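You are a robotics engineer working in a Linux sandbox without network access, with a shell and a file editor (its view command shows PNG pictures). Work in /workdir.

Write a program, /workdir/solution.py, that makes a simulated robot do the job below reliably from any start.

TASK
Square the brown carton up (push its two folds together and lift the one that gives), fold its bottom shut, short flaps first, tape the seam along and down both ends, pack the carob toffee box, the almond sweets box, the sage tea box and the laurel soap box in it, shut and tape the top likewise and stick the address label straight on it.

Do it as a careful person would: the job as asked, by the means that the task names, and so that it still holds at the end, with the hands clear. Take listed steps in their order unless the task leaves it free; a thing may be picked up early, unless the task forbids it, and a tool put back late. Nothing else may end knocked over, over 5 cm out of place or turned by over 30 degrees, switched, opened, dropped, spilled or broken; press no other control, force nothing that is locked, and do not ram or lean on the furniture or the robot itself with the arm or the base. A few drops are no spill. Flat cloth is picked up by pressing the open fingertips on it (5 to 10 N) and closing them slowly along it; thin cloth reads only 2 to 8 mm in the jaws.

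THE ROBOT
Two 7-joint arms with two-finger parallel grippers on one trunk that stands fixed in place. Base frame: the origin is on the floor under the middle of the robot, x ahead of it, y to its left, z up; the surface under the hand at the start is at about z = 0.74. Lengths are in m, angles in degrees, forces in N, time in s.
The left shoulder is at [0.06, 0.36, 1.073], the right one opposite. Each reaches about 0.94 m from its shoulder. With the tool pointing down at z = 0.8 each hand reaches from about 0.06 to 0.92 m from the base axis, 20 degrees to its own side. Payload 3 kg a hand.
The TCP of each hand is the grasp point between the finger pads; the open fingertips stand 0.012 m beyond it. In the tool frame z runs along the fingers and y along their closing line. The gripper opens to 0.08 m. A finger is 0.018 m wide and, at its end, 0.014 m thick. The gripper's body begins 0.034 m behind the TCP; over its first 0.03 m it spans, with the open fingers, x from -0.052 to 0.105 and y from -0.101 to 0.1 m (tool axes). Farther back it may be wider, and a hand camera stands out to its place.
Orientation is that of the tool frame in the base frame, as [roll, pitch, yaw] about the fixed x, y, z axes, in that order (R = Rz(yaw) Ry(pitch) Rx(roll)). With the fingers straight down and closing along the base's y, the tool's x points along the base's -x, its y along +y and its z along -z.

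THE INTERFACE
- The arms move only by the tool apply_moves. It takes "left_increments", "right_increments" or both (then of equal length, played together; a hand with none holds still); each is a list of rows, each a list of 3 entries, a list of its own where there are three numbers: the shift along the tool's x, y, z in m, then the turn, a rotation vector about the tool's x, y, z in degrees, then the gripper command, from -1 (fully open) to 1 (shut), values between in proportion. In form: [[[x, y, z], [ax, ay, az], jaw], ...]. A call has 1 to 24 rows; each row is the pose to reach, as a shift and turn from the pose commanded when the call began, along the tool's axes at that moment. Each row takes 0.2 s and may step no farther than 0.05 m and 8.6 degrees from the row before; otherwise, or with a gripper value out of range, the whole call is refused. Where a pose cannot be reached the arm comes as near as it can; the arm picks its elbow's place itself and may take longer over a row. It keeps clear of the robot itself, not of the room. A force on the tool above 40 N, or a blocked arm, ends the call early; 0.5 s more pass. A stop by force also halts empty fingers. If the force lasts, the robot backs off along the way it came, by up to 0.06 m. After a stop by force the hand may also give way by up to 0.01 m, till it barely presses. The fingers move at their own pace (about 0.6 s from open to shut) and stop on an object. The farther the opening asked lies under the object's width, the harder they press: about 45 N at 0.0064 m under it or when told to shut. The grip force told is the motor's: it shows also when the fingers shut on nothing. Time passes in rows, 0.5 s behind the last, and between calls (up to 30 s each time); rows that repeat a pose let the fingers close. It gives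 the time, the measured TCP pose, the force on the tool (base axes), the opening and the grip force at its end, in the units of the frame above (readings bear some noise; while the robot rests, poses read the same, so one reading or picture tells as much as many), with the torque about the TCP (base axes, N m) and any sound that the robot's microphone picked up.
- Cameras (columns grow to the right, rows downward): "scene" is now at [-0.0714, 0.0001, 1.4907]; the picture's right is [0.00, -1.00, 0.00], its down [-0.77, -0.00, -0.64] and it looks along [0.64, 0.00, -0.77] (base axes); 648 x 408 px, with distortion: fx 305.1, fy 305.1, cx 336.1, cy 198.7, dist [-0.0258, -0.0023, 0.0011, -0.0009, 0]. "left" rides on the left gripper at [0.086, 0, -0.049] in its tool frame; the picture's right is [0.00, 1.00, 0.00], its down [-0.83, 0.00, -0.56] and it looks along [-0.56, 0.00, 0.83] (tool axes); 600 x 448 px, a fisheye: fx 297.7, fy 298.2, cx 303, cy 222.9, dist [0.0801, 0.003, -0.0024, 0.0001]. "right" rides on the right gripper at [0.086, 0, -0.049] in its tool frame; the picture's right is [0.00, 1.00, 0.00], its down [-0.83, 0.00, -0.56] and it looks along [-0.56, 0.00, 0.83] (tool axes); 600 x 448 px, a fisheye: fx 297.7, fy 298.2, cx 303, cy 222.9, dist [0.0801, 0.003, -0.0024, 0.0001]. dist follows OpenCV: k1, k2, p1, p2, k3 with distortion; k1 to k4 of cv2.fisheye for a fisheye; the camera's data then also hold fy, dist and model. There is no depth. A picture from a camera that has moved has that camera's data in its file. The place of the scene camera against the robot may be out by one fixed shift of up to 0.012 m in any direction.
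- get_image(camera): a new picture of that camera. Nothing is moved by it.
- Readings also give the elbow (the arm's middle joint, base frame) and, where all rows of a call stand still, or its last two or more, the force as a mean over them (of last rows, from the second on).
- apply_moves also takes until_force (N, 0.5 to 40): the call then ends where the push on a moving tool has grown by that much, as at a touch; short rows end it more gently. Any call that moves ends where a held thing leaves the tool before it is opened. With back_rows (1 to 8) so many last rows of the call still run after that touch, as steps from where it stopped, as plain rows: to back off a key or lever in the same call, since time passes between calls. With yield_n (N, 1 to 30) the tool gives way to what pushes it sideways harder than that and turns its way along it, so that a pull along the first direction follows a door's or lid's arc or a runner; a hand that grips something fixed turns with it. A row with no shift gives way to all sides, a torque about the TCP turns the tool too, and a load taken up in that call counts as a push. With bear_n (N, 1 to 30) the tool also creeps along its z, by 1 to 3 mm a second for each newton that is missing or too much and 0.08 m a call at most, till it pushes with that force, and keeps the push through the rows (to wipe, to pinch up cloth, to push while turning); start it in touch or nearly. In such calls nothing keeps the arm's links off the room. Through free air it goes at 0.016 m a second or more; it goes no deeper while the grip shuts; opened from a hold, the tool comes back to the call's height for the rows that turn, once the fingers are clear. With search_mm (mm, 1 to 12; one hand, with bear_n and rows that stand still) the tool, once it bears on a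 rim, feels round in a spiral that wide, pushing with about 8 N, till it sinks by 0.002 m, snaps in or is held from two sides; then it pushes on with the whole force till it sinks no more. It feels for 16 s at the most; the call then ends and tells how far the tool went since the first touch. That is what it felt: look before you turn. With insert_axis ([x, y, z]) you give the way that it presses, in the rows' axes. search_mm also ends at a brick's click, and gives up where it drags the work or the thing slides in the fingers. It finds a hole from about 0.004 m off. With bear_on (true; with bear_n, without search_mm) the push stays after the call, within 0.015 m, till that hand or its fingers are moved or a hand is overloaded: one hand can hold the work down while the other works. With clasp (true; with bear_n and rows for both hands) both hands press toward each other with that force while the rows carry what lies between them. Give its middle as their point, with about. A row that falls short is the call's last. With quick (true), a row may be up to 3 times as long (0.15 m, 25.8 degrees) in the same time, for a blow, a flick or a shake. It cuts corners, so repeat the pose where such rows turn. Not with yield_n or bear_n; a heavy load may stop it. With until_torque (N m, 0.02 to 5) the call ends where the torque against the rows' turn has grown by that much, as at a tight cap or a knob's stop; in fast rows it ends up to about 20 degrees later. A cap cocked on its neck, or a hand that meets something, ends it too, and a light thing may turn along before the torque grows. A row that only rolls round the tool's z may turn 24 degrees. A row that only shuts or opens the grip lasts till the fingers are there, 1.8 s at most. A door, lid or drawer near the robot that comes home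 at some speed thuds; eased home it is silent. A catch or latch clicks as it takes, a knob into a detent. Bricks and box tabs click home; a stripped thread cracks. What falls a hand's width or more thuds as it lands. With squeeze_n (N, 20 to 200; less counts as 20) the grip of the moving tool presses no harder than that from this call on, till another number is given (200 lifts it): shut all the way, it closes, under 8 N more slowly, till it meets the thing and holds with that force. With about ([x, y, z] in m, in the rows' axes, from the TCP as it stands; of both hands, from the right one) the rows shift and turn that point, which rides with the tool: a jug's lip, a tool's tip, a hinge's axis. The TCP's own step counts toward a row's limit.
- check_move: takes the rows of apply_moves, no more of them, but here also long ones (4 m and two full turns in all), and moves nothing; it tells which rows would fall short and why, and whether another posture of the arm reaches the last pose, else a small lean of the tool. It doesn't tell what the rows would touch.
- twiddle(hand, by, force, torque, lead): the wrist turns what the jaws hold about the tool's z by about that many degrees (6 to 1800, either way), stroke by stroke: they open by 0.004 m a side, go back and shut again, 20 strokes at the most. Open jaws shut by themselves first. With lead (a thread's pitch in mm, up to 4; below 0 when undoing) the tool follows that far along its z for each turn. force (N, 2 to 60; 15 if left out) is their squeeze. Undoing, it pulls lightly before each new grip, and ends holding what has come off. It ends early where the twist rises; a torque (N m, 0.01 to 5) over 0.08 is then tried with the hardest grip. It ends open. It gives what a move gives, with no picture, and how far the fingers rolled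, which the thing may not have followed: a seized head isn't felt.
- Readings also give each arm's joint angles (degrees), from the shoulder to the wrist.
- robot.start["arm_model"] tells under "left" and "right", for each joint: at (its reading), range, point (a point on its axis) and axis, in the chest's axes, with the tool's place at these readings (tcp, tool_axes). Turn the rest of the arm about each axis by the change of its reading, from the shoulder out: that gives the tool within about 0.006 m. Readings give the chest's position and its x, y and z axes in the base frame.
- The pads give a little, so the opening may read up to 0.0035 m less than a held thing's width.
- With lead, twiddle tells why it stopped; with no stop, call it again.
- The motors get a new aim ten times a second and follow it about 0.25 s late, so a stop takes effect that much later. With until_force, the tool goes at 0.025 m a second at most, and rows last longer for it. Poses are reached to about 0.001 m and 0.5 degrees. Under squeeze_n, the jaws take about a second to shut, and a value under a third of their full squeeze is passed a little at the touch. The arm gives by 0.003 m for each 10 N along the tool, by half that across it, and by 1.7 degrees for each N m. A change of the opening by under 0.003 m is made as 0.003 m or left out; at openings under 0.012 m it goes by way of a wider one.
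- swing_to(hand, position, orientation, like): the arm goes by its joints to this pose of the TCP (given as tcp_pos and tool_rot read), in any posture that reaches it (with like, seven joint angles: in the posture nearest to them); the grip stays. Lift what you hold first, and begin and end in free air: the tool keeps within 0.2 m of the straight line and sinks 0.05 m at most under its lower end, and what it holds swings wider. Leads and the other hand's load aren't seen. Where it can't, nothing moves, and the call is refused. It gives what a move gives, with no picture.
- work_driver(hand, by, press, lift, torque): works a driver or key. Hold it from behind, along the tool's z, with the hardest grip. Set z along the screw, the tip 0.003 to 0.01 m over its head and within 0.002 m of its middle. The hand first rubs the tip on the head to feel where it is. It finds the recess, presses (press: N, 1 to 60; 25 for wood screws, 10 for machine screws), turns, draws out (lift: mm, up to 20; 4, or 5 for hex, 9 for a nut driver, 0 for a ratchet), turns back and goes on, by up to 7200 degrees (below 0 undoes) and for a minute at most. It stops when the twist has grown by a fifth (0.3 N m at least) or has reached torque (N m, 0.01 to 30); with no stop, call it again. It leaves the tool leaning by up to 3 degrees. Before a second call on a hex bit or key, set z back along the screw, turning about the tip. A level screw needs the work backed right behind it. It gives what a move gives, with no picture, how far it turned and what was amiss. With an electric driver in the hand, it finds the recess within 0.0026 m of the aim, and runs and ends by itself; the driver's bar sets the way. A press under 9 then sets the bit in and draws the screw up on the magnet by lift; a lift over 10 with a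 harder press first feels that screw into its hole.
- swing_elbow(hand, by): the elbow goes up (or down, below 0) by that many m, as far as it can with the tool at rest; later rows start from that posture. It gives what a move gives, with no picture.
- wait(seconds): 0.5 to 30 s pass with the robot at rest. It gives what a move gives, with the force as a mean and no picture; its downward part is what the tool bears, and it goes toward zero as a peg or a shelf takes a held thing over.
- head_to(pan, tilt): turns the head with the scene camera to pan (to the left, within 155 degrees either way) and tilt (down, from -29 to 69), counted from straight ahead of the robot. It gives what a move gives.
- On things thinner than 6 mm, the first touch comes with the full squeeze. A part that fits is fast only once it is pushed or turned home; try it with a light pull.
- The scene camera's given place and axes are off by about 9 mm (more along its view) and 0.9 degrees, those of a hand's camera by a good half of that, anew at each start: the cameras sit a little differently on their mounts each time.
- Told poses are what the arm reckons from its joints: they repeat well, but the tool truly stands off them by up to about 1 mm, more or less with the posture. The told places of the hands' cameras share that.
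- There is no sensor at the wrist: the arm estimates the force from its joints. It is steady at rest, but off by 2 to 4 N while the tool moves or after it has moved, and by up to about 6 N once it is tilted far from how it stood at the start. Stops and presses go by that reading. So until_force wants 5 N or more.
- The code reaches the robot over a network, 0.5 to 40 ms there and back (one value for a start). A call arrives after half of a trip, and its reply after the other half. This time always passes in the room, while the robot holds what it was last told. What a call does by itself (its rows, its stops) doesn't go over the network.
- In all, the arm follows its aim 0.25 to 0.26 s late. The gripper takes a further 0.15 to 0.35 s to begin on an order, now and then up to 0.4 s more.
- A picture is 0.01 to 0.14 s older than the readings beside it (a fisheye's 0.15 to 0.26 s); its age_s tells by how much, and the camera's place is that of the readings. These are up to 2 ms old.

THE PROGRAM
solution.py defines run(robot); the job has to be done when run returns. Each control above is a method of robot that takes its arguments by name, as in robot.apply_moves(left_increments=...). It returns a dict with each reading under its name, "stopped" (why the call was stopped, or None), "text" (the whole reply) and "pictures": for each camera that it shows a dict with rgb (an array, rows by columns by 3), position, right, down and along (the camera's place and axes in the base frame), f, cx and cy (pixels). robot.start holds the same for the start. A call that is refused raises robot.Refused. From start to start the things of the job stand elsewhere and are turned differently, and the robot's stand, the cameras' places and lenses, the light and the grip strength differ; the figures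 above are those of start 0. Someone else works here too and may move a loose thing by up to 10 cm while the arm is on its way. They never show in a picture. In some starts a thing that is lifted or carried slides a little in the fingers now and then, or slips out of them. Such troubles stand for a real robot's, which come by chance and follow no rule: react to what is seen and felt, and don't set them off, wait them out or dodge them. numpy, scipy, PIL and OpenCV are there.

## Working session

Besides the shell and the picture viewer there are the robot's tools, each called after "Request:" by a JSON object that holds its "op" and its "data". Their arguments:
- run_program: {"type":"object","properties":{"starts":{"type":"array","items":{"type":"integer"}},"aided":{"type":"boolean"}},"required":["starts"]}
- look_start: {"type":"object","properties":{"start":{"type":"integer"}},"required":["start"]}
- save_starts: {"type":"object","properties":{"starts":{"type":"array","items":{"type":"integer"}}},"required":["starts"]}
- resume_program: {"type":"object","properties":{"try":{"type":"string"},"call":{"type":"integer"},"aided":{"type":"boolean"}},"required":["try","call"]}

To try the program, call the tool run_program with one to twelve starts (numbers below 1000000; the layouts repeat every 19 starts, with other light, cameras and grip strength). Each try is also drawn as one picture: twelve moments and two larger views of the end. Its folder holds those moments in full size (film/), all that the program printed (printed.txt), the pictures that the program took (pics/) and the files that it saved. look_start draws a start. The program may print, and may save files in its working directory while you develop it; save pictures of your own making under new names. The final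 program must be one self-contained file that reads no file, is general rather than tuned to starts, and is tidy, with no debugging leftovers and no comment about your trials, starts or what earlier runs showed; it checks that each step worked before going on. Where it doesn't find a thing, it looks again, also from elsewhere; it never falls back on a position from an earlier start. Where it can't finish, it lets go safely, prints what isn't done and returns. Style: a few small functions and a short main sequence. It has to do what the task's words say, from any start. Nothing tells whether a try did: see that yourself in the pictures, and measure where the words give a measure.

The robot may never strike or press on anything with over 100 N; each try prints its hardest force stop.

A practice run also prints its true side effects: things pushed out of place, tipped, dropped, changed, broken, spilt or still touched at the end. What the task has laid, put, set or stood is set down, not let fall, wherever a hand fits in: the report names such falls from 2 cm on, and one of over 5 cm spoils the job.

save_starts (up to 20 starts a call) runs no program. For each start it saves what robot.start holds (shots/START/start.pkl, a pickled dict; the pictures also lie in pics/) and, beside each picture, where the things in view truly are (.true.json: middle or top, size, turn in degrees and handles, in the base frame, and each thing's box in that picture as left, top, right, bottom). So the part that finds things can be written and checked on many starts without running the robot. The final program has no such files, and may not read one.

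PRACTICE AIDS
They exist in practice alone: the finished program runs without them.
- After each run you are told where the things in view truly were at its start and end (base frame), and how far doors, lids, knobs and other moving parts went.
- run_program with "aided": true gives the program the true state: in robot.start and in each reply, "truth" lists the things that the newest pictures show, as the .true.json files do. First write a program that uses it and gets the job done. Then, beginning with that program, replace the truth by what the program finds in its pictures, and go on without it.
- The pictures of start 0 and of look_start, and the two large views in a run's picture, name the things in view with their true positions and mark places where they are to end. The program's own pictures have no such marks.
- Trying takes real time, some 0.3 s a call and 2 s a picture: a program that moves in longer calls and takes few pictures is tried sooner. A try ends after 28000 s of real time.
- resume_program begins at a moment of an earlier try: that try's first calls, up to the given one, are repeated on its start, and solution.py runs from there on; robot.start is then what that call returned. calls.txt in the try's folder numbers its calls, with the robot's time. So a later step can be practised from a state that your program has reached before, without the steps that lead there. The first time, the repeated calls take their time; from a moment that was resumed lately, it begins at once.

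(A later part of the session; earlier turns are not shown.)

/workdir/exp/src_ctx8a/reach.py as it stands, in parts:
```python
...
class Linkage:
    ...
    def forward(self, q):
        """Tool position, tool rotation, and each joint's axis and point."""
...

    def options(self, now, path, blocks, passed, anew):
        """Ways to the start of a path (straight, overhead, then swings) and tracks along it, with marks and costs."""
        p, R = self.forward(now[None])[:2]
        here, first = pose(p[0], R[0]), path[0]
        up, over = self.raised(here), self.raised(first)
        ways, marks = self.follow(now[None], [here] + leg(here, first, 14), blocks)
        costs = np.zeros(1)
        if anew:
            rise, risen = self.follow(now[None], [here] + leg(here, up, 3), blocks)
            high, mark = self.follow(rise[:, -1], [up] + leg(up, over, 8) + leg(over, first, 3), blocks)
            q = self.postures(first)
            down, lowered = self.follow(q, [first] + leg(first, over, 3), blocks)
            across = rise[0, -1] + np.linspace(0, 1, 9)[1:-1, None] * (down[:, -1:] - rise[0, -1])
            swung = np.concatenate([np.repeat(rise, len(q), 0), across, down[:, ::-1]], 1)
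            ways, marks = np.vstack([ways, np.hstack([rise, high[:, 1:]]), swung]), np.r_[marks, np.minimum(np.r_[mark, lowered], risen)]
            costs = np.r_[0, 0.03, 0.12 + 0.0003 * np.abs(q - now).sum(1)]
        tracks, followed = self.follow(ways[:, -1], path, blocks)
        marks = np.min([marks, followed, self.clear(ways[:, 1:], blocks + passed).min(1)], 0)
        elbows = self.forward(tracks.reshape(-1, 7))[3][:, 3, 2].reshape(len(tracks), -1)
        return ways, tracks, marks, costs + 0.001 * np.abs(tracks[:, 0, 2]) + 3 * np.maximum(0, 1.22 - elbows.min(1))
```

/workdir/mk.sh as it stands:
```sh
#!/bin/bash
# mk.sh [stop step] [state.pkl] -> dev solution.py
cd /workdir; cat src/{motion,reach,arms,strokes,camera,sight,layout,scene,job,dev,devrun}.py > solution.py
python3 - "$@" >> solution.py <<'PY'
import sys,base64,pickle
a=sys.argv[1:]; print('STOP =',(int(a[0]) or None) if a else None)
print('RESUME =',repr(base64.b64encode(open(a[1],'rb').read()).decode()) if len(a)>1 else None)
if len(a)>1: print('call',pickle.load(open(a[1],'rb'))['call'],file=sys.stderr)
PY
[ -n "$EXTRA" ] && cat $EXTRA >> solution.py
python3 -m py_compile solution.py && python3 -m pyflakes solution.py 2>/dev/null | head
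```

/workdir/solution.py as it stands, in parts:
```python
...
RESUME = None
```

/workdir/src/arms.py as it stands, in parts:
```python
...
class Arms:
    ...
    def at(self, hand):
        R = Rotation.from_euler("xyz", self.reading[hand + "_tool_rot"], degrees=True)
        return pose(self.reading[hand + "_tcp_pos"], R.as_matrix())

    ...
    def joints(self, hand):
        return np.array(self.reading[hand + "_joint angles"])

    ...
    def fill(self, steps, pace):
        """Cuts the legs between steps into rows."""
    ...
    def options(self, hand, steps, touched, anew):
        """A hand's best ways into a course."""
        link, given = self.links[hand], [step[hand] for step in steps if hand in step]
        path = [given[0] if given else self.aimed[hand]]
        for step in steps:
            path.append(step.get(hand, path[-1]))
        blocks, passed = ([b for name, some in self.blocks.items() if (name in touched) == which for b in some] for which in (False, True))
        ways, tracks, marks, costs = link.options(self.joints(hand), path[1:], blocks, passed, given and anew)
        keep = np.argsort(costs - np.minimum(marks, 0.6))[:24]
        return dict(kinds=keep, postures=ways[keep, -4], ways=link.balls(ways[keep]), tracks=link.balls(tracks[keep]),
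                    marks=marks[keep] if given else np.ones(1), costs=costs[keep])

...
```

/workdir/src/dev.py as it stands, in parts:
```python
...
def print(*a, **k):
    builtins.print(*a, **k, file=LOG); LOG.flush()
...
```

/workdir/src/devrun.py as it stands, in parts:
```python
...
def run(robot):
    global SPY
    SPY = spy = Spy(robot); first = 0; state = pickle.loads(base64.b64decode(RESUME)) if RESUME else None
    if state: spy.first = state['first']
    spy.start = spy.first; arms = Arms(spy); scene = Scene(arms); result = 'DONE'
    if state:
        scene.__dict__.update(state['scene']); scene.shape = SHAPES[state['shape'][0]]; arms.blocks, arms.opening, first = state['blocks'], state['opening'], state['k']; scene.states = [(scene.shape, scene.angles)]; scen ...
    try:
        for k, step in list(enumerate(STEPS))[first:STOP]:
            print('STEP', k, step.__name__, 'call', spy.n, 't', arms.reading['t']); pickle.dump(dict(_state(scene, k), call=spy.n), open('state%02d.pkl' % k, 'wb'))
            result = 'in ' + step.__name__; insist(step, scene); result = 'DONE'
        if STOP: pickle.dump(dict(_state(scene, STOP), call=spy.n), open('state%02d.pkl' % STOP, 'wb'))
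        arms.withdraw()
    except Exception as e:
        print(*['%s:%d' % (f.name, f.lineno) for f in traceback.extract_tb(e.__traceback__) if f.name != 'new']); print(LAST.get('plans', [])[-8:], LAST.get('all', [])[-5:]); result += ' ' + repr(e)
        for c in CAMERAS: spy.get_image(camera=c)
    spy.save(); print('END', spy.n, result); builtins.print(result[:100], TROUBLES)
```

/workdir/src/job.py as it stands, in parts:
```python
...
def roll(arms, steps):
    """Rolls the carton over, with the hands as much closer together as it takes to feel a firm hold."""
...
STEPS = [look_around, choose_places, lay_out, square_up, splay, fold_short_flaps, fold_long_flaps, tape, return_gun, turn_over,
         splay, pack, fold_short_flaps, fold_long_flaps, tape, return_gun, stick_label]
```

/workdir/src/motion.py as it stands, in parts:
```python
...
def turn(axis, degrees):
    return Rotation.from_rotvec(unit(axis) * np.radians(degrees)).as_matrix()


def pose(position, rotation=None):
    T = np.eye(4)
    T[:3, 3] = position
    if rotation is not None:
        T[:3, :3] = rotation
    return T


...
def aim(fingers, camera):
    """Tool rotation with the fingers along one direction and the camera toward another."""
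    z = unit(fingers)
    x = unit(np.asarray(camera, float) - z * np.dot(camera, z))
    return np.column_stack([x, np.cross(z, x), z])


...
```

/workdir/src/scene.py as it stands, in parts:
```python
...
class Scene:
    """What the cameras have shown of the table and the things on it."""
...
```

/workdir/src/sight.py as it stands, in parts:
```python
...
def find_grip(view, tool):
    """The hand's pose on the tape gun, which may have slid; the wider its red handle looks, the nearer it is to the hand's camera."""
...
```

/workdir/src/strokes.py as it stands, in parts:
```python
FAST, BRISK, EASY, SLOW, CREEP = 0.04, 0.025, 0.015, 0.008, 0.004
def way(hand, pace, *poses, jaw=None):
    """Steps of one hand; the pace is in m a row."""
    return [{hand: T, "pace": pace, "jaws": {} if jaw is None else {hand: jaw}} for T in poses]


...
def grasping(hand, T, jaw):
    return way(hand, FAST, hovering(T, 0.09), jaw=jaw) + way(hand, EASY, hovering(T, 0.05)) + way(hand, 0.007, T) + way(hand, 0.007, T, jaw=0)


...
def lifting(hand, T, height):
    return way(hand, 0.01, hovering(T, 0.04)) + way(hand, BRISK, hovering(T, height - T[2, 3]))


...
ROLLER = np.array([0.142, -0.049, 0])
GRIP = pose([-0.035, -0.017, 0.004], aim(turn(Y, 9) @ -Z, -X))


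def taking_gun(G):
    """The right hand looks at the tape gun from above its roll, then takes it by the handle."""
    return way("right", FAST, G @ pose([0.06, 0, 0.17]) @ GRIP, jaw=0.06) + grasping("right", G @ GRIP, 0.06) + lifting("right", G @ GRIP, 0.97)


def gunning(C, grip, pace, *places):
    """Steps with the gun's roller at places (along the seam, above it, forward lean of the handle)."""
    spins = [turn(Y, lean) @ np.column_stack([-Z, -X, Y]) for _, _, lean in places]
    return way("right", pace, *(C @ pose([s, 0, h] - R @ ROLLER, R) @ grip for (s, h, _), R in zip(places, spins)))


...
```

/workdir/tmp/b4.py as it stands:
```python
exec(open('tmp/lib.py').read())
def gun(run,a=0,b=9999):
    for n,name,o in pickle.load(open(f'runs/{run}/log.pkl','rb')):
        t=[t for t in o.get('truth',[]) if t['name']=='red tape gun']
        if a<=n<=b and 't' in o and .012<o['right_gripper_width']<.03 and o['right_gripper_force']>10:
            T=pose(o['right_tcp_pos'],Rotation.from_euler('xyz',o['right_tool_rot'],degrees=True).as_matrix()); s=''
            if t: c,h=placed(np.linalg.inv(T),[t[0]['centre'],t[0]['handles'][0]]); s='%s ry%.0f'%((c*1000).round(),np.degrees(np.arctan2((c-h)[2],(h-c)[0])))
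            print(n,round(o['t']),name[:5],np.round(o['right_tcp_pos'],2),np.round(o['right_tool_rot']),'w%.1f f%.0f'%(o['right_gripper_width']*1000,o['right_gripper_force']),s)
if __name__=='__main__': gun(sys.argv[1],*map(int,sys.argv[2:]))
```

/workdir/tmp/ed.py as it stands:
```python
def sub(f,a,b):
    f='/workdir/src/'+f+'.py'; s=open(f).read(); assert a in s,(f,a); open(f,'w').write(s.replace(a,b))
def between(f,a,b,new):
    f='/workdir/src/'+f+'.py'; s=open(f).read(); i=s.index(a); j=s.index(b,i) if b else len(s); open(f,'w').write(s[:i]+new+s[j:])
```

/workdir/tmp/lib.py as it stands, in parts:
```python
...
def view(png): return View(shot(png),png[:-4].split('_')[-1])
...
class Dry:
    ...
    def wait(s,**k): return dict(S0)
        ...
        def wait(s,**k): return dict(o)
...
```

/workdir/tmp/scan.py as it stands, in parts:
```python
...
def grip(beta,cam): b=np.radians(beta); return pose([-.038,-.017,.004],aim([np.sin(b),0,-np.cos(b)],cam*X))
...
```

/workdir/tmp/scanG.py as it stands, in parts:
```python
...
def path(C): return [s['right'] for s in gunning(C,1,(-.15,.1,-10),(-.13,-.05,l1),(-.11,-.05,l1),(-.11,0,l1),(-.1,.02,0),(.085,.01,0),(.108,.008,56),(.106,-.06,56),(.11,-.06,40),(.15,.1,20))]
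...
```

```bash
cd /workdir
cat > tmp/e.py <<'EOF'
exec(open('tmp/ed.py').read())
sub('strokes','GRIP = pose([-0.035, -0.017, 0.004], aim(turn(Y, 9) @ -Z, -X))','GRIP = pose([-0.024, -0.017, 0.004], aim(turn(Y, -6) @ -Z, -X))')
between('strokes','def taking_gun(','def gunning(','''def taking_gun(G):
    """The right hand looks at the tape gun from above, then takes its handle with a fingertip up against the roll, which braces the grip."""
    above, behind, braced = (G @ pose(shift) @ GRIP for shift in ([0.06, 0, 0.17], -0.011 * X, 0.004 * X))
    return (way("right", FAST, above, jaw=0.06) + grasping("right", behind, 0.06)[:3] + way("right", 0.002, braced, jaw=0.03)
            + way("right", CREEP, braced, jaw=0) + lifting("right", braced, 0.97))


''')
# same starting pose in planning and moving
sub('reach','def options(self, now, path, blocks, passed, anew):','def options(self, now, here, path, blocks, passed, anew):')
sub('reach','''        p, R = self.forward(now[None])[:2]
        here, first = pose(p[0], R[0]), path[0]
''','''        first = path[0]
''')
sub('arms','link.options(self.joints(hand), path[1:]','link.options(self.joints(hand), self.aimed[hand], path[1:]')
sub('devrun','''state = pickle.loads(base64.b64decode(RESUME)) if RESUME else None''','''now = robot.wait(seconds=0.5)['t'] if RESUME else 0; state = pickle.loads(base64.b64decode(min(RESUME, key=lambda r: abs(r[0] + 0.6 - now))[1])) if RESUME else None; spy.n += bool(RESUME)''')
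s=open('mk.sh').read()
a=s.index("print('RESUME ='"); b=s.index('PY\n[')
s=s[:a]+'''R=[]
for f in a[1:]:
    st=pickle.load(open(f,'rb')); log=pickle.load(open(f.rsplit('/',1)[0]+'/log.pkl','rb')); t=[l[2]['t'] for l in log if l[0]<=st['call'] and 't' in l[2]][-1]
    R.append((t,base64.b64encode(open(f,'rb').read()).decode())); print(f,'call',st['call'],'t',t,file=sys.stderr)
print('RESUME =',repr(R))
'''+s[b:]
open('mk.sh','w').write(s)
EOF
python3 tmp/e.py; cat > tmp/x5.py <<'EOF'
def look_at_grip(self):
    if self.held == "tape gun": find_grip(self.view("right"), self.arms.at("right"))
Scene.look_at_grip = look_at_grip
_tape = tape
def tape(scene):
    scene.lean = max(scene.lean, -11); _tape(scene)
STEPS[7] = tape
EOF
EXTRA=tmp/x5.py ./mk.sh 9 runs/075_start17/state07.pkl runs/075_start12/state07.pkl runs/075_start18/state07.pkl; sed -n '/^def blend/,/^def gap/p' src/motion.py
```

```text
def blend(A, B, share):
    spin = Rotation.from_matrix(A[:3, :3].T @ B[:3, :3]).as_rotvec()
    return pose(A[:3, 3] + share * (B[:3, 3] - A[:3, 3]),
                A[:3, :3] @ Rotation.from_rotvec(spin * share).as_matrix())


def leg(A, B, count):
    return [blend(A, B, (k + 1) / count) for k in range(count)]


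def placed(T, points):
    return np.asarray(points, float) @ T[:3, :3].T + T[:3, 3]runs/075_start17/state07.pkl call 272 t 428.8
runs/075_start12/state07.pkl call 262 t 406.0
runs/075_start18/state07.pkl call 281 t 450.7
```

Request:
{"op": "resume_program", "data": {"try": "075_start17", "call": 272, "aided": true}}

```text
start 17: the program ran to its end; ended at 855 s after 256 calls; force stops 0; side effects: none; picture: runs/076_start17/film.png
truly, at the start (base frame, m): brown carton middle [0.445, -0.275, 0.742], turned -10.0 degrees; carob toffee box middle [0.316, -0.119, 0.756], turned -73.0 degrees; brown carton inside top [0.439, -0.314, 0.818], turned -10.0 degrees; almond sweets box middle [0.314, 0.08, 0.758], turned -41.0 degrees; sage tea box middle [0.409, -0.029, 0.76], turned -81.0 degrees; laurel soap box middle [0.425, 0.098, 0.755], turned 120.0 degrees; address label middle [0.558, -0.043, 0.815], turned -103.0 degrees; brown carton left bottom flap middle [0.407, -0.35, 0.748], turned to 0.0 degrees (shut 90.0, open 0.0); brown carton front bottom flap middle [0.431, -0.358, 0.742], turned to 0.0 degrees (shut 90.0, open 0.0); brown carton back bottom flap middle [0.579, -0.383, 0.751], turned to 0.0 degrees (shut 90.0, open 0.0); brown carton left wall middle [0.421, -0.271, 0.748], turned to 2.0 degrees (shut 90.0, open 0.0); brown carton back wall middle [0.593, -0.301, 0.751], turned to 178.0 degrees (shut 90.0, open 0.0); label feeder middle [0.583, -0.049, 0.777], turned -103.0 degrees; red tape gun middle [0.512, -0.633, 0.769], turned 11.0 degrees; brown carton left top flap middle [0.434, -0.192, 0.748], turned to 0.0 degrees (shut 90.0, open 0.0); brown carton front top flap middle [0.46, -0.193, 0.742], turned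 to 0.0 degrees (shut 90.0, open 0.0)
truly, at the end (base frame, m): brown carton middle [0.406, -0.209, 0.861], turned -142.0 degrees; carob toffee box middle [0.52, 0.16, 0.756], turned 0.0 degrees; brown carton inside top [0.453, -0.27, 0.901], turned -142.0 degrees; almond sweets box middle [0.314, 0.08, 0.758], turned -41.0 degrees; sage tea box middle [0.409, -0.029, 0.76], turned -81.0 degrees; laurel soap box middle [0.425, 0.098, 0.755], turned 120.0 degrees; address label middle [0.558, -0.043, 0.815], turned -103.0 degrees; brown carton left bottom flap middle [0.5, -0.231, 0.903], turned to 90.0 degrees (shut 90.0, open 0.0); red tape gun middle [0.518, -0.66, 0.769], turned 16.0 degrees; brown carton front bottom flap middle [0.43, -0.239, 0.907], turned to 90.3 degrees (shut 90.0, open 0.0); brown carton back bottom flap middle [0.472, -0.304, 0.907], turned to 90.3 degrees (shut 90.0, open 0.0); brown carton left wall middle [0.531, -0.209, 0.861], turned to 87.4 degrees (shut 90.0, open 0.0); brown carton right bottom flap middle [0.402, -0.312, 0.903], turned to 90.0 degrees (shut 90.0, open 0.0); brown carton back wall middle [0.495, -0.334, 0.861], turned to 92.6 degrees (shut 90.0, open 0.0); brown carton right wall middle [0.37, -0.334, 0.861], turned to 87.4 degrees (shut 90.0, open 0.0); brown carton left top flap middle [0.531, -0.21, 0.782], turned to 0.2 degrees (shut 90.0, open 0.0)
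truly, parts that move: brown carton left bottom flap turns from 90 (shut) to 0 (open) degrees: 0 at the start, -0.9 to 106.9 on the way, 90 at the end; brown carton front bottom flap turns from 90 (shut) to 0 (open) degrees: 0 at the start, -44.8 to 90.3 on the way, 90.3 at the end; brown carton back bottom flap turns from 90 (shut) to 0 (open) degrees: 0 at the start, -45.8 to 90.3 on the way, 90.3 at the end; brown carton left wall turns from 90 (shut) to 0 (open) degrees: 2 at the start, 2 to 133.3 on the way, 87.4 at the end; brown carton back wall turns from 90 (shut) to 0 (open) degrees: 178 at the start, 46.7 to 178 on the way, 92.6 at the end; brown carton left top flap turns from 90 (shut) to 0 (open) degrees: 0 at the start, 0 to 0.4 on the way, 0.2 at the end; brown carton front top flap turns from 90 (shut) to 0 (open) degrees: 0 at the start, -1.6 to 1.8 on the way, 0.4 at the end; brown carton back top flap turns from 90 (shut) to 0 (open) degrees: 0 at the start, 0 to 6.3 on the way, 1.4 at the end
in tape GivenUp() ['the tape does not go down the end', 'the tape does not go down the end', 'the tape does not go down the end', 'a move was stopped (stopped in row 6 (right hand): the held ']
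```

```bash
cd /workdir && python3 tmp/b4.py 076_start17 0 24; grep ' grip\|FAILED\|note tape' runs/076_start17/log.txt | cut -c1-90; python3 tmp/b5.py 076_start17 26 72
```

```text
10 444 apply [ 0.5  -0.65  0.77] [-180.    6. -168.] w21.8 f22 [-25.  17.   7.] ry6
11 445 apply [ 0.5  -0.65  0.81] [-180.    6. -168.] w21.8 f22 [-25.  17.   7.] ry6
12 448 apply [ 0.5  -0.65  0.97] [ 180.    6. -168.] w21.8 f22 [-26.  17.   7.] ry6
13 454 apply [ 0.5  -0.65  1.2 ] [ 180.    6. -168.] w21.8 f22 [-25.  17.   7.] ry6
14 458 swing [ 0.59 -0.17  1.2 ] [178. -84. 130.] w21.8 f23 [-27.  17.   6.] ry6
15 459 apply [ 0.59 -0.17  1.17] [180. -84. 127.] w21.8 f22 [-27.  17.   6.] ry6
16 461 apply [ 0.59 -0.17  1.17] [-179.  -84.  125.] w21.8 f22 [-26.  16.   6.] ry6
17 462 wait [ 0.59 -0.17  1.17] [-179.  -84.  125.] w21.8 f21 [-26.  17.   6.] ry7
21 465 apply [ 0.59 -0.17  1.17] [-179.  -84.  126.] w21.8 f22 [-26.  17.   6.] ry6
22 466 apply [ 0.59 -0.17  1.17] [-179.  -84.  126.] w21.8 f22 [-26.  17.   6.] ry6
23 470 apply [ 0.59 -0.18  1.02] [-180.  -84.  125.] w21.8 f22 [-26.  16.   6.] ry7
24 471 apply [ 0.58 -0.18  1.02] [-179.  -84.  125.] w21.8 f22 [-26.  17.   6.] ry6
  note tape g (0.514,-0.633,12) err[2 -0] 1.2
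  grip [-24 17 6] ry5 true [-26 17 6] ry7
  FAILED the tape does not go down the end run:1815 insist:1393 tape:1829 tape:1636 lay:16
  note tape g (0.519,-0.633,13) err[1 -1] -0.3
  note tape g (0.520,-0.633,13) err[2 -1] 0.4
  grip [-23 17 7] ry6 true [-26 16 6] ry7
  FAILED the tape does not go down the end run:1815 insist:1393 tape:1829 tape:1636 lay:16
  note tape g (0.520,-0.632,12) err[1 -0] 0.4
  note tape g (0.521,-0.633,13) err[2 -1] 1.2
  grip [-24 17 5] ry5 true [-26 16 6] ry6
  FAILED the tape does not go down the end run:1815 insist:1393 tape:1829 tape:1636 lay:16
  FAILED a move was stopped (stopped in row 6 (right hand): the held thing left the tool; 

 26 [-1.  -2.4 -5.5] Tn -0.05 w21.8 f23 pry0.6 ry6   push 0.6 [-126 0 -52]
 27 [-0.7 -2.6 -5.8] Tn -0.05 w21.8 f22 pry0.5 ry6   push 0.6 [-124 0 -52]
 28 [-0.6 -2.3 -5.8] Tn -0.04 w21.8 f22 pry0.4 ry6   push 0.6 [-122 0 -52]
 29 [-0.2 -2.  -5.9] Tn -0.10 w21.8 f22 pry0.4 ry6   push 0.2 [-120 0 -52]
 30 [-0.6 -2.5 -5.7] Tn -0.06 w21.8 f21 pry0.6 ry6   push 0.5 [-118 0 -52]
 31 [-2.2 -2.1 -6. ] Tn 0.15 w21.8 f22 pry-0.3 ry6   push 1.8 [-116 -0 -52]
 32 [-3.7 -2.2 -6. ] Tn 0.46 w21.8 f22 pry0.4 ry6   push 3.6 [-114 -0 -52]
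 33 [-5.5 -2.1 -4.7] Tn 0.61 w22.2 f22 pry0.2 ry6   push 6.3 [-112 0 -52]
 34 [-5.4 -2.3 -4.9] Tn 0.63 w22.2 f22 pry0.6 ry6   push 6.4 [-110 -0 -52]
 35 [-5.7 -2.2 -4.8] Tn 0.72 w22.2 f22 pry1.6 ry5   push 6.9 [-108 -0 -52]
 36 [-4.  -1.4 -5.5] Tn 0.57 w22.2 f22 pry1.9 ry5 rip
 37 [-3.6 -2.1 -6.1] Tn 0.68 w22.2 f22 pry1.4 ry5   push 6.3 [-110 0 -8]
 38 [-4.3 -1.5 -5.8] Tn 0.54 w22.2 f22 pry1.8 ry5   push 5.7 [-110 0 -4]
 39 [-3.9 -1.8 -5.9] Tn 0.45 w22.2 f22 pry1.5 ry5   push 5.2 [-110 0 -0]
 40 [-4.2 -1.5 -4.6] Tn 0.45 w22.2 f23 pry1.9 ry5   push 5.3 [-110 0 4]
 41 [-2.4 -1.9 -3.7] Tn 0.09 w22.2 f22 pry1.3 ry6   push 3.1 [-110 0 8]
 42 [-1.5 -1.7  1.6] Tn -0.16 w21.8 f22 pry-0.3 ry6 rip  push 0.0 [-92 0 21]
 43 [-1.8 -1.5  4.8] Tn -0.20 w21.8 f22 pry-0.3 ry6   push 2.9 [-92 0 19]
 44 [-2.5 -1.2 10.6] Tn -0.29 w21.8 f22 pry-0.2 ry6   push 8.3 [-92 0 18]
 45 [-3.9 -1.4 12.7] Tn -0.39 w22.2 f21 pry-0.7 ry6 rip
 47 [-2.3 -2.5 15.1] Tn -0.03 w21.8 f22 pry-0.8 ry6 rip, rip, rip
 51 [ 0.  -1.1 -3.6] Tn -0.31 w21.8 f22 pry0.0 ry5 
 52 [-0.5 -2.1 -5.8] Tn -0.35 w21.8 f22 pry0.2 ry5 
 53 [-0.1 -1.9 -5.9] Tn -0.28 w21.8 f22 pry-0.1 ry5   push 0.0 [121 0 -12]
 54 [-0.2 -1.8 -5.3] Tn -0.21 w21.8 f21 pry0.0 ry5   push -0.5 [119 0 -12]
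 55 [ 0.  -2.  -5.1] Tn -0.27 w21.8 f22 pry0.2 ry5   push -0.0 [117 0 -12]
 56 [-0.  -1.7 -4.7] Tn -0.32 w21.8 f22 pry0.2 ry5   push 0.2 [115 0 -12]
 57 [ 2.4 -1.8 -4.9] Tn -0.52 w22.2 f22 pry-0.7 ry5   push 3.7 [113 0 -12]
 58 [ 2.2 -1.7 -4.9] Tn -0.59 w22.2 f22 pry-1.5 ry5   push 4.1 [111 0 -12]
 59 [ 2.2 -1.7 -5.3] Tn -0.54 w22.6 f22 pry-2.1 ry5   push 5.5 [109 0 -12]
 60 [ 2.5 -1.8 -4.9] Tn -0.57 w22.6 f22 pry-2.6 ry5   push 5.7 [107 0 -12]
 61 [ 2.4 -1.9 -5.1] Tn -0.58 w23.0 f22 pry-4.1 ry4   push 7.3 [105 0 -12]
 62 [ 0.7 -2.  -5.1] Tn -0.41 w23.0 f22 pry-4.2 ry5   push 5.8 [110 -0 -40]
 63 [ 1.9 -2.4 -4.4] Tn -0.65 w23.0 f22 pry-4.6 ry5   push 7.6 [108 -0 -40]
 64 [ 2.2 -2.6 -4.9] Tn -0.62 w23.4 f22 pry-5.5 ry5   push 9.1 [106 -0 -40]
 65 [ 1.5 -2.3 -5.1] Tn -0.67 w23.8 f22 pry-6.4 ry5   push 10.8 [104 0 -40]
 66 [ 1.9 -2.1 -4.7] Tn -0.66 w23.8 f22 pry-7.3 ry5   push 10.8 [102 -0 -40]
 67 [ 1.9 -2.1 -4.2] Tn -0.73 w24.2 f22 pry-8.9 ry5   push 12.9 [100 0 -40]
 68 [ 9.8 -1.5  2.9] Tn -0.38 w24.6 f22 pry-10.3 ry4 
 69 [-0.9 -2.1 -5.2] Tn -0.10 w24.6 f22 pry-10.1 ry5 snap
 72 [-0.7 -2.1 -4.9] Tn -0.11 w24.6 f22 pry-10.4 ry4 
```

```bash
cd /workdir && wc -l src/*.py && cat mk.sh && ls tmp | head -100
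```

```text
  152 src/arms.py
  146 src/camera.py
   57 src/dev.py
   68 src/devrun.py
  348 src/job.py
  233 src/layout.py
  100 src/motion.py
  135 src/reach.py
  149 src/scene.py
  164 src/sight.py
  269 src/strokes.py
 1821 total
#!/bin/bash
# mk.sh [stop step] [state.pkl] -> dev solution.py
cd /workdir; cat src/{motion,reach,arms,strokes,camera,sight,layout,scene,job,dev,devrun}.py > solution.py
python3 - "$@" >> solution.py <<'PY'
import sys,base64,pickle
a=sys.argv[1:]; print('STOP =',(int(a[0]) or None) if a else None)
R=[]
for f in a[1:]:
    st=pickle.load(open(f,'rb')); log=pickle.load(open(f.rsplit('/',1)[0]+'/log.pkl','rb')); t=[l[2]['t'] for l in log if l[0]<=st['call'] and 't' in l[2]][-1]
    R.append((t,base64.b64encode(open(f,'rb').read()).decode())); print(f,'call',st['call'],'t',t,file=sys.stderr)
print('RESUME =',repr(R))
PY
[ -n "$EXTRA" ] && cat $EXTRA >> solution.py
python3 -m py_compile solution.py && python3 -m pyflakes solution.py 2>/dev/null | head
R-25.pkl
R0.pkl
R1.pkl
Rc.pkl
WO0.pkl
WO1.pkl
WO10.pkl
WO11.pkl
WO12.pkl
WO13.pkl
WO14.pkl
WO15.pkl
WO16.pkl
WO17.pkl
WO18.pkl
WO2.pkl
WO3.pkl
WO4.pkl
WO5.pkl
WO6.pkl
WO7.pkl
WO8.pkl
WO9.pkl
a.jpg
b.jpg
b.py
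b1.py
b2.py
b3.py
b4.py
b5.py
cal.py
cal2.py
cal3.py
cl.sh
col.py
col2.py
d1.py
e.py
ed.py
ev.py
ev2.py
f1.py
found.pkl
g1.py
g2.py
g3.py
g4.py
g5.py
g6.py
g7.py
hue.npz
k1.py
k2.py
k3.py
kin.py
l.txt
l0.txt
l1.txt
l14.py
l2.txt
lay.pkl
lay.py
lay2.py
lb1.py
lb2.py
lb3.py
lib.py
looks.py
mkset.py
mont.py
o1
o1.py
o1.txt
o2
o2.txt
ov.py
ov0.png
ov1.png
ov2.png
ov3.png
q0.png
q1.png
q12.png
q3.png
q5.png
q6.png
r.txt
room.py
s1.txt
s2.txt
scan.py
scan2.py
scan3.py
scan5.py
scan6.py
scan7.py
scan8.py
scan9.py
scanG.py
```

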